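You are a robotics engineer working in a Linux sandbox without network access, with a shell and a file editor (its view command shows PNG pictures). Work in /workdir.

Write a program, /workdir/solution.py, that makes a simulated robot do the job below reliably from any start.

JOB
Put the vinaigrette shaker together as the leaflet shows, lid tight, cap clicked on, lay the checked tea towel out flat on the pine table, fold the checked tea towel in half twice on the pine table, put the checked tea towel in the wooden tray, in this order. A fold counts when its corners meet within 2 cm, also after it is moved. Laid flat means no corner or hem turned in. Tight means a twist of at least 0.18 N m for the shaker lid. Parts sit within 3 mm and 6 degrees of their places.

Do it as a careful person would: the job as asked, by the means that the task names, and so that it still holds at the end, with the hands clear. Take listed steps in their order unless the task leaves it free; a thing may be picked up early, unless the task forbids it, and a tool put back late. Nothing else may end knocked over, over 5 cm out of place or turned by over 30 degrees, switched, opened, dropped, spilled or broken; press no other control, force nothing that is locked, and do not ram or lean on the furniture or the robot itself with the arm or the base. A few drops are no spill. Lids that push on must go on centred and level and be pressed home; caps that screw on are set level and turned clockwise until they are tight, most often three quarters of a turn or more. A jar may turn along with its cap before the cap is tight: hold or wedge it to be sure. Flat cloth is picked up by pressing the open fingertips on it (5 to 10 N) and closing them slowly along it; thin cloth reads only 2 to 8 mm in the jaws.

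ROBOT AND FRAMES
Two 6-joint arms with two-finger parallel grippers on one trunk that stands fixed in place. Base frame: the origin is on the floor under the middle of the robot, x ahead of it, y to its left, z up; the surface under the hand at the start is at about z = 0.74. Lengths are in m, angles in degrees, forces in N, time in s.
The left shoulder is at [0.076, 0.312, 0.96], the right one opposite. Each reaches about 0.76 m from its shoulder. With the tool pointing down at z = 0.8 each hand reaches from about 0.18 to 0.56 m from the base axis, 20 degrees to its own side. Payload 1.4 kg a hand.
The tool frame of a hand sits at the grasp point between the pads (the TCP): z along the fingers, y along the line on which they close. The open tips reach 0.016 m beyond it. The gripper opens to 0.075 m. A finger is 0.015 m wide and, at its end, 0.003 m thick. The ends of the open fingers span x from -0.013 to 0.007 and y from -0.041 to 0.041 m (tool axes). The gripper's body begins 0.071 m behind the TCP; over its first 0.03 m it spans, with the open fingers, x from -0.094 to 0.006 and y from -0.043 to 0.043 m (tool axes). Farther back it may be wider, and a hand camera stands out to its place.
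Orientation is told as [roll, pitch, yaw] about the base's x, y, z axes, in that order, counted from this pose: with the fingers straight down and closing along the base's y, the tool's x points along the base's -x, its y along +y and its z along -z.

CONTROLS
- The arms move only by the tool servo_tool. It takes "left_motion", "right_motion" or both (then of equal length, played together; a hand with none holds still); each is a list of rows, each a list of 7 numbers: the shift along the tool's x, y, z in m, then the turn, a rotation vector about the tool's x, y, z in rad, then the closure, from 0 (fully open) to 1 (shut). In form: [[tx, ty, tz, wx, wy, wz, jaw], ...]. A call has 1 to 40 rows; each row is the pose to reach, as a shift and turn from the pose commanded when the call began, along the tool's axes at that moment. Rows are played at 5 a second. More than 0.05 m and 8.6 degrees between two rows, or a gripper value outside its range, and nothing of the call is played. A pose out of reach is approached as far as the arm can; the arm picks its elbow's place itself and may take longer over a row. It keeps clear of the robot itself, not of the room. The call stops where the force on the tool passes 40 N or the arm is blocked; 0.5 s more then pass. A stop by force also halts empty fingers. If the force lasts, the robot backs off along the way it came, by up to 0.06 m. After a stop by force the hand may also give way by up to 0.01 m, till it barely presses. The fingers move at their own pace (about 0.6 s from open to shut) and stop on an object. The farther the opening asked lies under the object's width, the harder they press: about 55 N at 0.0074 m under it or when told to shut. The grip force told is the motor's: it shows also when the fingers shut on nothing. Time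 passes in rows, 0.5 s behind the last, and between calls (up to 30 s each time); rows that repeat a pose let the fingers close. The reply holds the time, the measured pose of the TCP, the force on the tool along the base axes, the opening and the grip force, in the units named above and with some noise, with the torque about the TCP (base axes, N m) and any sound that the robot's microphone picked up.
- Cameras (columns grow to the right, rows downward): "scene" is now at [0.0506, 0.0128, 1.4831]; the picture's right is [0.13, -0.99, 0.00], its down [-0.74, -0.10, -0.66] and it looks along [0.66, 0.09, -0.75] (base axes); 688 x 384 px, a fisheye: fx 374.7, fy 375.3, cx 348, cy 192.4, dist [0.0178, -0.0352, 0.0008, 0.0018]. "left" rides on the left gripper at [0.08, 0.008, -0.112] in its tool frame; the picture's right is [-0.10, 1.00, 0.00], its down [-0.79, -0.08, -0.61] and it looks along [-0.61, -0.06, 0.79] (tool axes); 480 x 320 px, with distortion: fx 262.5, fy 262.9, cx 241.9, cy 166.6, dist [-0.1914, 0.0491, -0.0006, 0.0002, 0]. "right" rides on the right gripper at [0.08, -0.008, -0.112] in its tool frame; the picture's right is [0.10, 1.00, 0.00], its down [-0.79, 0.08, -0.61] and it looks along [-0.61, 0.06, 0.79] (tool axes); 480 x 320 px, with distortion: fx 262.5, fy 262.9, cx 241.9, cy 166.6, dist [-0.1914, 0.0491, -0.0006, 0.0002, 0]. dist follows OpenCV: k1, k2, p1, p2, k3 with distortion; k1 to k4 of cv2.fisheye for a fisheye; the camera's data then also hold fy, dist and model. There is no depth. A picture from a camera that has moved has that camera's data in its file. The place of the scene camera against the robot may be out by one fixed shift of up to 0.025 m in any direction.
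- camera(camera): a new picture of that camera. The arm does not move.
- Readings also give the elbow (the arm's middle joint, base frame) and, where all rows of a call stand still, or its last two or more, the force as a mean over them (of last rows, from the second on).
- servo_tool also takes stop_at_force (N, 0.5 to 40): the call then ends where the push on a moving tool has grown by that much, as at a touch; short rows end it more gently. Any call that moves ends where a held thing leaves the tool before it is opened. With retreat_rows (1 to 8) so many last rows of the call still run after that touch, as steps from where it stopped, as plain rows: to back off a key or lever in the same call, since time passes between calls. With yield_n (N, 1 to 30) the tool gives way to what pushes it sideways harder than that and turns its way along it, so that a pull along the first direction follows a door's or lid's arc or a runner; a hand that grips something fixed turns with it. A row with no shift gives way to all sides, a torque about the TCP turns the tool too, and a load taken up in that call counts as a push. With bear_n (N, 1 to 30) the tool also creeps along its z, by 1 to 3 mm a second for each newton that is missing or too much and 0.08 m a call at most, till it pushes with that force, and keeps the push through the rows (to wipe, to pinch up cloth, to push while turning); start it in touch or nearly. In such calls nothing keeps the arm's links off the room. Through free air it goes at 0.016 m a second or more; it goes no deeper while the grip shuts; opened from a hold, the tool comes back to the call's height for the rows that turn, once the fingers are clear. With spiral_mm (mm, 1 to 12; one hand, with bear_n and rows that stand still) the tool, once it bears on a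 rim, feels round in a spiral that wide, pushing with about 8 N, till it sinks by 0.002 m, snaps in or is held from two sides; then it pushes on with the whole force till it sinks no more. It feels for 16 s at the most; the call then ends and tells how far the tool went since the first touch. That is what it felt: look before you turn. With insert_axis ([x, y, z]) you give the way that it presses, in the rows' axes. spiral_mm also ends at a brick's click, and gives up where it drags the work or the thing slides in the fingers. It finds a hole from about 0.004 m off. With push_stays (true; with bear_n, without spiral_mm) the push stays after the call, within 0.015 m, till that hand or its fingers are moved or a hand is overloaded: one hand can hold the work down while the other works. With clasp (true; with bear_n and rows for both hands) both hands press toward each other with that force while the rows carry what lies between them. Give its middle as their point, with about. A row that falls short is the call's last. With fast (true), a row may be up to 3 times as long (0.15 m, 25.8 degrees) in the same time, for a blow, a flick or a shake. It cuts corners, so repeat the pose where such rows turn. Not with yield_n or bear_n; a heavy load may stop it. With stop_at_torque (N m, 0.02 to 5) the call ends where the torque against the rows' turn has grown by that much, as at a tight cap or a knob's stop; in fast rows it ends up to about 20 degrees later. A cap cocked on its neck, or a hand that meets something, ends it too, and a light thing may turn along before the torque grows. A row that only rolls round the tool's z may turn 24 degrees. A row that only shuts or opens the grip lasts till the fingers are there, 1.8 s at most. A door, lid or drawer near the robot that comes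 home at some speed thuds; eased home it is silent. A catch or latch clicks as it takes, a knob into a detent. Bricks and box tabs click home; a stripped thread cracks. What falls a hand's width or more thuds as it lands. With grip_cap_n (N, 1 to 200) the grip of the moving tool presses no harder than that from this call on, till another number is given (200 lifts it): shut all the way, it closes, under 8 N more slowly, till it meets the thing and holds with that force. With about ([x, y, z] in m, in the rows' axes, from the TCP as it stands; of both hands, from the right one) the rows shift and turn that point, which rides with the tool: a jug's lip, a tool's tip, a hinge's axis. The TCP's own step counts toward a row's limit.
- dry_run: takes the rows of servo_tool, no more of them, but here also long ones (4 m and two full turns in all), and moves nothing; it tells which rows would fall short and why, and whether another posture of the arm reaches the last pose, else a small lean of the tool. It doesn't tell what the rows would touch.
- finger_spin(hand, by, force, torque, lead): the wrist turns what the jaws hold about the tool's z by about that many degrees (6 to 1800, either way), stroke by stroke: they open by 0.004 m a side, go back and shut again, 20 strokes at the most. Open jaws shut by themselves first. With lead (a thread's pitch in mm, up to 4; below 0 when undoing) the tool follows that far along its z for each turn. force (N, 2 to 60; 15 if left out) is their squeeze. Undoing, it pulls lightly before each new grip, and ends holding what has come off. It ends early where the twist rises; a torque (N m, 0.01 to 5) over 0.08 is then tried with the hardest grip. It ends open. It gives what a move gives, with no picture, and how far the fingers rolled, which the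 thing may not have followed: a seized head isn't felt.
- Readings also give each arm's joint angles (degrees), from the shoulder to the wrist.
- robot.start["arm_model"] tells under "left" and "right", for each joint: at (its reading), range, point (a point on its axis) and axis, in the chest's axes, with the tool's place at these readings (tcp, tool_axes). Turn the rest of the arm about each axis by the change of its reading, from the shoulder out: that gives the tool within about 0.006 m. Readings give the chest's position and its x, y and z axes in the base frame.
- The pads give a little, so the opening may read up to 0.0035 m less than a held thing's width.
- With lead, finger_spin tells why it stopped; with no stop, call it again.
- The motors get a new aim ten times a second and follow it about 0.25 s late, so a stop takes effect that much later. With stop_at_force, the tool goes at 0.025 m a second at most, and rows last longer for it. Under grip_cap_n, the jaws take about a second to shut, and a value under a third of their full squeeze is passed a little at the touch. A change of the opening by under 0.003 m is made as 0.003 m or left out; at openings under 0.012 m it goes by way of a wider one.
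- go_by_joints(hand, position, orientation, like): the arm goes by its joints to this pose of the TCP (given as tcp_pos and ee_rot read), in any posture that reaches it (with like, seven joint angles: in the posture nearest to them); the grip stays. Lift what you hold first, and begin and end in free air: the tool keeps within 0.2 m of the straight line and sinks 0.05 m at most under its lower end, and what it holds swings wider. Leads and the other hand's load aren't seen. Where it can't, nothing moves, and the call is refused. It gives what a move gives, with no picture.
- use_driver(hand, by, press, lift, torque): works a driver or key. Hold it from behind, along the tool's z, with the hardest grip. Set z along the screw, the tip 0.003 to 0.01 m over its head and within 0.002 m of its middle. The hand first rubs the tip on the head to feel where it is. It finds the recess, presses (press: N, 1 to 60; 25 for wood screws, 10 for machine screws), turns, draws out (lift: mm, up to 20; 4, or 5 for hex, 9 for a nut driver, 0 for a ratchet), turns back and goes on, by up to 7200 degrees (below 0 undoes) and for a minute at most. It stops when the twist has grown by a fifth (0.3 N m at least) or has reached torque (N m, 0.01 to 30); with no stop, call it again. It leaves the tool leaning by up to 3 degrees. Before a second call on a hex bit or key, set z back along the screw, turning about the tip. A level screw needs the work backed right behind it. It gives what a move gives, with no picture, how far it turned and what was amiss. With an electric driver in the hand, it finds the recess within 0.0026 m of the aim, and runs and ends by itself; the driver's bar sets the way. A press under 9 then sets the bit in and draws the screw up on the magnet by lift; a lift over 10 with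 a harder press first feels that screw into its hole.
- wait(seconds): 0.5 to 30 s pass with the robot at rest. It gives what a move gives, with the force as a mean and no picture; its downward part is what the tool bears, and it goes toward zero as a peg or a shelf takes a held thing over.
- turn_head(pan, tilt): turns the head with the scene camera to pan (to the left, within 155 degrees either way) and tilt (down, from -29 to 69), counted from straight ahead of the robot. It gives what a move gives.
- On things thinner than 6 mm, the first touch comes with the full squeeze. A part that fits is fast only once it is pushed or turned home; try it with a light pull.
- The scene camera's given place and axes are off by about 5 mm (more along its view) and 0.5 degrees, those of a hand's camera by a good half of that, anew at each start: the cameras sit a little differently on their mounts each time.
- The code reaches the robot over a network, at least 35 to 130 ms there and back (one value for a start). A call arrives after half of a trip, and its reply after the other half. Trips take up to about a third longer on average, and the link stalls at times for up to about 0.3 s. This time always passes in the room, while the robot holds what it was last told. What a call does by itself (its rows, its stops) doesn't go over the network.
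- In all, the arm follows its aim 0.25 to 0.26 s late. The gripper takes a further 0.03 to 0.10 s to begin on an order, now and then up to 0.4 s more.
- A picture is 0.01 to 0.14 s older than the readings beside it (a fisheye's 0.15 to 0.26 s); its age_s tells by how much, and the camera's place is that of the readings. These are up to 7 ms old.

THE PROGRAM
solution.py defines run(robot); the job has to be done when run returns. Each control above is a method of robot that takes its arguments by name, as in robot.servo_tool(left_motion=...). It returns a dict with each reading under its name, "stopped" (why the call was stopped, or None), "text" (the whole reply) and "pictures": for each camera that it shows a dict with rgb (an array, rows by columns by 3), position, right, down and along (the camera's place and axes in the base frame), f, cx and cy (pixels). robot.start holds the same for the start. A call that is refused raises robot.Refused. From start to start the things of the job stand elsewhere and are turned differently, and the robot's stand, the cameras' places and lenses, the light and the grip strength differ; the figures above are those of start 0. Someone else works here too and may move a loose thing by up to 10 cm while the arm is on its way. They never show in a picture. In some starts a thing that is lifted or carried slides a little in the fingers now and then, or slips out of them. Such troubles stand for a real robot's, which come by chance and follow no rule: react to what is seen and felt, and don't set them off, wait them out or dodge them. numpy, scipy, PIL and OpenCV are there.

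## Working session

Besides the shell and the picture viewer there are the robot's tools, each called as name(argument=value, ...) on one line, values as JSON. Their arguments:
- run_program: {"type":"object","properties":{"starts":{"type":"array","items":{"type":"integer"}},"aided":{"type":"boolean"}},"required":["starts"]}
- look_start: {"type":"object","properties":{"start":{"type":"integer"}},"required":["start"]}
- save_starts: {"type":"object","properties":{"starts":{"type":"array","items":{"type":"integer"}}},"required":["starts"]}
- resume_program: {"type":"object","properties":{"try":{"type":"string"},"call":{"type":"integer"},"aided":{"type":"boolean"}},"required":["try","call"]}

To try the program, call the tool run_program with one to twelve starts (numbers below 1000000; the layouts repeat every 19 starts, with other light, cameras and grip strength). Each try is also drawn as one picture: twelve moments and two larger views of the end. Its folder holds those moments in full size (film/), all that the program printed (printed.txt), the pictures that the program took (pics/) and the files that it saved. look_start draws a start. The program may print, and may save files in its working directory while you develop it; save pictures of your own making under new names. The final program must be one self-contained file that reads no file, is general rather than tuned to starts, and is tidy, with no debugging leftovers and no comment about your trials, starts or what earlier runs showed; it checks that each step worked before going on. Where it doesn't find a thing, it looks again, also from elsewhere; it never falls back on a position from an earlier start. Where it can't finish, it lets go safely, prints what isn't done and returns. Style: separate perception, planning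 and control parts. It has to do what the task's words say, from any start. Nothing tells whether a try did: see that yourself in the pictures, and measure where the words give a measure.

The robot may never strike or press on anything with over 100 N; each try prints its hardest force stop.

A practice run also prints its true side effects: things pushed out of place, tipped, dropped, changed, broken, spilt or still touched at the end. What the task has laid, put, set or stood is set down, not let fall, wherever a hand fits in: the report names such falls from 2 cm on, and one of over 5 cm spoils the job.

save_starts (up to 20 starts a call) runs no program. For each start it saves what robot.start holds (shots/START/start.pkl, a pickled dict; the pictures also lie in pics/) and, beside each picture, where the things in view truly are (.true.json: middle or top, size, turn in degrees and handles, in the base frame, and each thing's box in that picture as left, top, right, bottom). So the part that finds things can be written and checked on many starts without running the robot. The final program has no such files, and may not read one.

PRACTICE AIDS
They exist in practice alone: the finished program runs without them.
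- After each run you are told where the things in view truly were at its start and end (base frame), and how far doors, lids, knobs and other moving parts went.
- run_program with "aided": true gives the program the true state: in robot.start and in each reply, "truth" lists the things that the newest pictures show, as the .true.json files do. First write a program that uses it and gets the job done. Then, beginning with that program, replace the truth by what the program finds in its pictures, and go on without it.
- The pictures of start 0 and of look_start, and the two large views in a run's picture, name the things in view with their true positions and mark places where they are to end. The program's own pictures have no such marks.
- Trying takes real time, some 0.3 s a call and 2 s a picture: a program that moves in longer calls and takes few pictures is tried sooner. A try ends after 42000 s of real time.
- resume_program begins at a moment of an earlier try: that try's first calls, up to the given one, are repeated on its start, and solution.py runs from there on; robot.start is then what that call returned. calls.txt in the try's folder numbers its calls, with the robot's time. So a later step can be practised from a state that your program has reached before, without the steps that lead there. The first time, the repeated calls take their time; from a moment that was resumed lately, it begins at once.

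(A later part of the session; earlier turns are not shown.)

```bash
cd /workdir/dev; cat fake.py; cat fk2.py | head -30
```

```text
"""A kinematic stand-in that replays one scene picture, to catch plain errors in motion code."""
from env import *
class FakeRig(Rig):
    def __init__(s,run,cp='cal'):
        s.L=load_log(run); st=unplain(pickle.loads(s.L['states'][cp][1])); s.arms,s.scene_error,s.extra=st; s.left,s.right=s.arms; s.sounds=[]; s.rows=0; sol_dev.RIG[0]=s; s.views=[]; s.room=None; s.worst=1
    def _servo(s,arms,motions,options):
        s.rows+=len(next(iter(motions.values())))
        for a in arms: a.q=a.goal.copy(); a.opening=max(a.gap,0.002); a.force=-a.load*1.2
        return False
    def play(s,tracks,**o):
        if s.room:
            for a,steps in tracks.items():
                for st in steps:
                    P=a.chain.true_pose(st.q,a.errors); c=s.room.distance(P.to_base(gripper_points(st.gap)))
                    if c<0.008: print('  close',a.name,P.p,round(c,3))
        return Rig.play(s,tracks,**o)
    def look(s,arm=None): return s.view
def guard_play(s,tracks,**o):
    n=len(next(iter(tracks.values()))); g=[arm_gap(s.arms,{a:a.chain.true_pose(tracks[a][k].q,a.errors) for a in tracks}) for k in range(n)]; b=[body_gap(a,st.q) for a in tracks for st in tracks[a]]
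    if min(g)<0.028 or min(b)<0.003: print('  guard',round(min(g),3),np.argmin(g),n,round(min(b),3),[tracks[a][-1] and a.chain.forward(tracks[a][-1].q).p for a in tracks])
    return _play(s,tracks,**o)
_play=FakeRig.play; FakeRig.play=guard_play
"""runs the Spreader on logged pictures with a kinematic robot, to catch plain errors"""
from fake import *
run='103_start78'; rig=FakeRig(run,'done'); layout,parts=rig.extra[:2]; job=Spreader(rig,layout,parts.values())
scene=[v for v in rig.L['views'] if v.fisheye and v.call>rig.L['states']['done'][0]-2]
def at(word,k=0):
    c=[int(l[1:l.index(']')]) for l in rig.L['lines'] if l.split(' ')[1].startswith(word)][k]; return [v for v in scene if v.call<=c][-1]
seq={'spread':[scene[0],at('laid',0),at('laid',1),scene[-1]],'trail':[at('trailed')]*9,'show':[at('shown')]*9}
import inspect as I
def look(arm=None):
    names=[f.function for f in I.stack()]
    if 'survey' in names:
        k=names[names.index('survey')+1]; rig.view=seq[k].pop(0)
    sol_dev.TRUTH.update(rig.view.truth); return rig.view
rig.look=look
servo=rig._servo
def _servo(arms,m,o):
    servo(arms,m,o)
    if len(job.grips)==2 and job.span()>0.45:
        for a,w in job.pull(5).items(): a.force=-w
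rig._servo=_servo
try: job.spread(3)
except Trouble as t: print(t)
print('\n'.join(l[:170] for l in sol_dev.LOG['lines'] if not any(w in l for w in('settle','carry','level','pressed'))))
```

```bash
cd /workdir/dev; cat > dry.py <<'E'
"""dry.py LIB CLASS 'body' RUN:CHECKPOINT : runs a body on a kinematic robot that always sees the checkpoint's scene picture"""
from fake import *
run,cp=sys.argv[4].split(':'); run=glob.glob(f'/workdir/runs/{run}*')[0].split('/')[-1]
rig=FakeRig(run,cp); layout,parts=rig.extra[:2]; job=getattr(sol_dev,sys.argv[2])(rig,layout,parts.values()); L,R=rig.arms; sol_dev.PARTS[0]=parts
rig.view=[v for v in rig.L['views'] if v.fisheye and v.call<=rig.L['states'][cp][0]][-1]; sol_dev.TRUTH.update(rig.view.truth); rig.room=job.room
g=vars(sol_dev); g.update(job=job,rig=rig,L=L,R=R); exec(open(sys.argv[1]).read(),g); exec(sys.argv[3],g); print('rows',rig.rows)
E
python3 dry.py g1.py Spreader 'smooth(job)' 105_start117:laid2 2>&1 | cut -c1-150 | tail -20
```

```text
[0] before [363, 501] 18 z [1, 1, 1, 25] sides [494, 336, 469, 340] diag [606, 569] open 0.97 top 0.765
[0] swept (-1, 1) left [ 1.3 -1.2  4.2] [0, 0, 0] moved [[0, 0], [0, 0], [0, 0], [0, 0]] z [1, 1, 1, 25] sides [494, 336, 469, 340] diag [606, 569] op
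[0] swept (1, -1) right [-1.4  1.2  4.2] [0, 0, 0] moved [[0, 0], [0, 0], [0, 0], [0, 0]] z [1, 1, 1, 25] sides [494, 336, 469, 340] diag [606, 569] o
[0] after [363, 501] 18
[0] swept (1, 1) left [-1.2 -1.4  4.2] [0, 0, 0] moved [[0, 0], [0, 0], [0, 0], [0, 0]] z [1, 1, 1, 25] sides [494, 336, 469, 340] diag [606, 569] ope
[0] no reach True False [ 0.311 -0.282  0.74 ] [ 0.256 -0.35   0.74 ]
[0] after [363, 501] 18
rows 369
```

```bash
cd /workdir/dev; sed -i 's/range(-16,45,4)/range(-40,45,4)/; s/if cost<6:/if cost<9:/' g1.py; for s in 105_start117:laid2 105_start130:laid1 105_start123:flat; do python3 dry.py g1.py Spreader 'smooth(job)' $s 2>&1 | cut -c1-70 | grep -v -E 'swept|after|before'; done; ./mk.sh g1.py Spreader 'smooth(job)' 105_start117:laid2 105_start130:laid1 105_start123:flat
```

```text
[0] no reach True False [ 0.311 -0.282  0.74 ] [ 0.256 -0.35   0.74 ]
rows 369
[0] no reach True False [0.302 0.057 0.74 ] [0.247 0.118 0.74 ]
rows 363
[0] no reach True False [0.305 0.217 0.74 ] [0.25 0.28 0.74]
rows 380
resume 105_start117 call 414 t 901.8
resume 105_start130 call 387 t 799.3
resume 105_start123 call 451 t 969.2
```

```bash
cd /workdir/dev; cat > /tmp/q.py <<'E'
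for p in ([0.256,-0.35,0.74],[0.28,-0.32,0.74],[0.311,-0.282,0.74],[0.25,-0.2,0.74]):
    p=vec(p); out=R.outward(p); print(p,round(out))
    for turn in range(-120,121,30):
        print(turn,[l for l in range(-48,45,6) if awkwardness(R,tips_at(p,tool_axes(out+turn,l,out)),job.room,0)<99], 'pitch',[l for l in range(-48,45,6) if awkwardness(R,tips_at(p,tool_axes(out+turn,l)),job.room,0)<99])
E
python3 dry.py /tmp/q.py Spreader 'pass' 105_start117:laid2
```

```text
[ 0.256 -0.35   0.74 ] -14
-120 [] pitch []
-90 [] pitch []
-60 [] pitch []
-30 [] pitch []
0 [] pitch []
30 [] pitch []
60 [] pitch []
90 [] pitch []
120 [] pitch []
[ 0.28 -0.32  0.74] -5
-120 [] pitch []
-90 [] pitch [12, 18, 24, 30, 36]
-60 [] pitch [12, 18, 24, 30, 36, 42]
-30 [6] pitch [6]
0 [-12, -6, 0] pitch [-12, -6, 0]
30 [-18, -12, -6, 0] pitch [-24, -18, -12, -6, 0]
60 [-24, -18, -12, -6, 0, 6, 12] pitch [-36, -30, -24, -18, -12, -6, 0, 6, 12, 18, 24]
90 [-24, -18, -12, -6, 0, 6, 12, 18] pitch [-36, -30, -24, -18, -12, -6, 0, 6, 12, 18, 24]
120 [-42, -36, -30, -24, -18, -12, -6, 0, 6] pitch [-18, -12, -6, 0, 6]
[ 0.311 -0.282  0.74 ] 4
-120 [-30, -24, -18, -12, -6, 0, 6, 12, 18] pitch [-12, -6, 0]
-90 [-24, -18, -12, -6, 0, 6, 12, 18, 24] pitch [-12, -6, 0, 6, 12, 18, 24, 30, 36]
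-60 [-30, -24, -18, -12, -6, 0, 6, 12, 18, 24, 30] pitch [-12, -6, 0, 6, 12, 18, 24, 30, 36, 42]
-30 [-30, -24, -18, -12, -6, 0, 6, 12, 18] pitch [-24, -18, -12, -6, 0, 6, 12, 18]
0 [-24, -18, -12, -6, 0, 6, 12] pitch [-24, -18, -12, -6, 0, 6, 12]
30 [-30, -24, -18, -12, -6, 0, 6, 12, 18] pitch [-36, -30, -24, -18, -12, -6, 0, 6, 12, 18, 24, 30]
60 [-30, -24, -18, -12, -6, 0, 6, 12, 18, 24, 30] pitch [-36, -30, -24, -18, -12, -6, 0, 6, 12, 18, 24, 30, 36, 42]
90 [-42, -36, -30, -24, -18, -12, -6, 0, 6, 12, 18, 24] pitch [-36, -30, -24, -18, -12, -6, 0, 6, 12, 18, 24, 30, 36, 42]
120 [-36, -30, -24, -18, -12, -6, 0, 6, 12, 18] pitch [-30, -24, -18, -12, -6, 0, 6]
[ 0.25 -0.2   0.74] 28
-120 [-36, -30, -24, -18, -12, -6, 0, 6] pitch [-36, -30, -24, -18, -12, -6, 0]
-90 [-42, -36, -30, -24, -18, -12, -6, 0, 6] pitch [-24, -18, -12, -6, 0, 6, 12]
-60 [-30, -24, -18, -12] pitch [-36, -30, -24, -18, -12, -6]
-30 [-30, -24, -18, -12] pitch [-36, -30, -24, -18, -12]
0 [-36, -30, -24, -18, -12] pitch [-36, -30, -24, -18, -12]
30 [-30, -24, -18, -12, -6, 0] pitch [-36, -30, -24, -18, -12, -6, 0]
60 [-30, -24, -18, -12, -6, 0, 6] pitch [-36, -30, -24, -18, -12, -6, 0, 6, 12, 18, 24, 30, 36]
90 [-42, -36, -30, -24, -18, -12, -6] pitch [12, 18, 24, 30, 36]
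120 [-42, -36, -30, -24, -18, -12] pitch []
rows 0
```

```bash
cd /workdir/dev; python3 - <<'E'
from ed import *
s=open('g1.py').read()
s=s.replace("poses=plan_blade(rig.arms,arm,[start,end],way,job.room);","poses=next(filter(None,(plan_blade(rig.arms,arm,[start,end+unit(start-end)*d],way,job.room) for d in (0,0.012,0.025,0.04))),None);")
open('g1.py','w').write(s)
E
for s in 105_start117:laid2 105_start130:laid1 105_start123:flat; do python3 dry.py g1.py Spreader 'smooth(job)' $s 2>&1 | cut -c1-70 | grep -v -E 'swept|after|before'; done; ./mk.sh g1.py Spreader 'smooth(job)' 105_start117:laid2 105_start130:laid1 105_start123:flat
```

```text
rows 447
[0] no reach True False [0.302 0.057 0.74 ] [0.247 0.118 0.74 ]
rows 363
rows 441
resume 105_start117 call 414 t 901.8
resume 105_start130 call 387 t 799.3
resume 105_start123 call 451 t 969.2
```

resume_program(try="105_start117", call=414, aided=true)

```text
start 117: the program ran to its end; ended at 1027 s after 52 calls; force stops 0; side effects: none; picture: runs/106_start117/film.png
truly, at the start (base frame, m): vinaigrette shaker middle [0.383, 0.075, 0.8], turned 28.0 degrees; strainer insert middle [0.372, 0.317, 0.754], turned -95.0 degrees; shaker lid middle [0.294, 0.274, 0.766], turned 91.0 degrees; spout cap middle [0.286, 0.131, 0.748], turned -99.0 degrees; checked tea towel middle [0.397, -0.12, 0.766], its own corners [[0.423, -0.182, 0.741], [0.279, -0.088, 0.741], [0.319, -0.183, 0.746], [0.595, -0.111, 0.741]], 15% lying open; pine table top [0.535, -0.1, 0.74], turned -90.0 degrees; linen tray top [0.35, -0.468, 0.745], turned -90.0 degrees; prep board middle [0.355, 0.25, 0.743], turned -90.0 degrees; wooden tray middle [0.35, -0.468, 0.755], turned -90.0 degrees
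truly, at the end (base frame, m): vinaigrette shaker middle [0.378, 0.454, 0.8], turned 117.0 degrees; shaker lid middle [0.378, 0.454, 0.862], turned 76.0 degrees; spout cap middle [0.378, 0.454, 0.878], turned -8.0 degrees; checked tea towel middle [0.443, -0.096, 0.742], its own corners [[0.288, -0.35, 0.741], [0.266, 0.125, 0.741], [0.608, 0.16, 0.741], [0.611, -0.291, 0.764]], 90% lying open; pine table top [0.535, -0.1, 0.74], turned -90.0 degrees; linen tray top [0.35, -0.468, 0.745], turned -90.0 degrees; wooden tray middle [0.35, -0.468, 0.755], turned -90.0 degrees; prep board middle [0.355, 0.251, 0.743], turned -90.0 degrees
[415] before [363, 501] 18 z [1, 1, 1, 25] sides [494, 336, 469, 340] diag [606, 569] open 0.97 top 0.765
[430] swept (-1, 1) left [ 3.9 -5.6  6.9] [12, -11, 1] moved [[-4, 33], [-29, 4], [-27, -2], [-8, 4]] z [2, 1, 1, 24] sides [466, 338, 464, 332] diag [564, 583] open 0.91 top 0.764
[439] swept (1, -1) right [-8.3  4.9  5.8] [-16, 23, 0] moved [[44, -33], [25, -45], [20, -32], [46, -28]] z [3, 1, 1, 24] sides [457, 334, 465, 336] diag [553, 585] open 0.9 top 0.764
[441] after [366, 502] 18
[449] swept (1, 1) left [-6.2  0.   4.1] [-3, -8, -1] moved [[8, 10], [36, 35], [51, 54], [3, 49]] z [1, 1, 1, 24] sides [479, 351, 465, 336] diag [612, 553] open 0.93 top 0.764
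[457] swept (-1, -1) right [2.9 3.  1.1] [7, 2, 1] moved [[-19, -10], [-2, -12], [-7, -29], [-25, -16]] z [1, 1, 1, 24] sides [476, 344, 452, 329] diag [602, 541] open 0.9 top 0.764
[459] after [366, 502] 18
real 245 calls 466
```

resume_program(try="105_start123", call=451, aided=true)

```text
start 123: the program ran to its end; ended at 1084 s after 53 calls; force stops 0; side effects: none; picture: runs/107_start123/film.png
truly, at the start (base frame, m): vinaigrette shaker middle [0.513, 0.185, 0.8], turned -138.0 degrees; strainer insert middle [0.443, 0.354, 0.754], turned 168.0 degrees; shaker lid middle [0.257, 0.418, 0.765], turned -116.0 degrees; spout cap middle [0.306, 0.14, 0.748], turned -28.0 degrees; checked tea towel middle [0.383, -0.037, 0.763], its own corners [[0.408, -0.098, 0.741], [0.269, 0.015, 0.741], [0.307, -0.087, 0.75], [0.577, -0.024, 0.741]], 17% lying open; pine table top [0.535, 0.0, 0.74], turned -90.0 degrees; linen tray top [0.328, -0.369, 0.745], turned -92.0 degrees; prep board middle [0.355, 0.338, 0.743], turned -97.0 degrees; wooden tray middle [0.328, -0.369, 0.755], turned -92.0 degrees
truly, at the end (base frame, m): vinaigrette shaker middle [0.301, 0.54, 0.8], turned 17.0 degrees; shaker lid middle [0.301, 0.54, 0.862], turned -46.0 degrees; spout cap middle [0.301, 0.54, 0.878], turned 62.0 degrees; checked tea towel middle [0.425, 0.051, 0.743], its own corners [[0.217, -0.17, 0.751], [0.28, 0.28, 0.748], [0.629, 0.282, 0.741], [0.551, -0.195, 0.741]], 86% lying open; pine table top [0.535, 0.0, 0.74], turned -90.0 degrees; linen tray top [0.328, -0.369, 0.745], turned -92.0 degrees; wooden tray middle [0.328, -0.369, 0.755], turned -92.0 degrees; prep board middle [0.358, 0.341, 0.743], turned -97.0 degrees
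[452] before [364, 502] 7 z [3, 8, 1, 1] sides [485, 350, 495, 353] diag [612, 594] open 0.98 top 0.754
[468] swept (-1, 1) left [ 3.3 -3.9  4.7] [1, -5, 1] moved [[0, 29], [-29, 19], [-35, 0], [-8, 14]] z [4, 7, 1, 1] sides [474, 345, 480, 346] diag [568, 610] open 0.91 top 0.754
[476] swept (1, -1) right [-5.4  0.5  2.4] [-2, 4, -5] moved [[14, -13], [9, -18], [9, -7], [15, -16]] z [4, 8, 1, 1] sides [469, 344, 489, 348] diag [570, 611] open 0.91 top 0.755
[478] after [365, 503] 8
[487] swept (1, 1) left [-6.2 -1.5  4.6] [-4, -4, 0] moved [[11, 20], [50, 16], [57, 42], [10, 47]] z [3, 8, 1, 1] sides [467, 351, 486, 345] diag [615, 563] open 0.9 top 0.758
[495] swept (-1, -1) right [4.3 5.7 7.1] [23, 17, 1] moved [[-27, 8], [-3, -7], [-4, -16], [-38, -9]] z [11, 8, 1, 1] sides [454, 349, 483, 335] diag [612, 547] open 0.86 top 0.763
[497] after [325, 468] 27
real 246 calls 504
```

```bash
ls -ld --time-style=full-iso /workdir/runs/10[6-9]*; ls -l --time-style=full-iso /workdir/runs/10[6-9]*/solution.py
```

```text
drwxr-xr-x 4 agent agent 4096 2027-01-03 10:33:06.700855023 +0000 /workdir/runs/106_start117
drwxr-xr-x 4 agent agent 4096 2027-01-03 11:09:01.868945924 +0000 /workdir/runs/107_start123
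-rw-r--r-- 1 agent agent 183996 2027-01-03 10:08:14.719544001 +0000 /workdir/runs/106_start117/solution.py
-rw-r--r-- 1 agent agent 183996 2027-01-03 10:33:30.196856014 +0000 /workdir/runs/107_start123/solution.py
```

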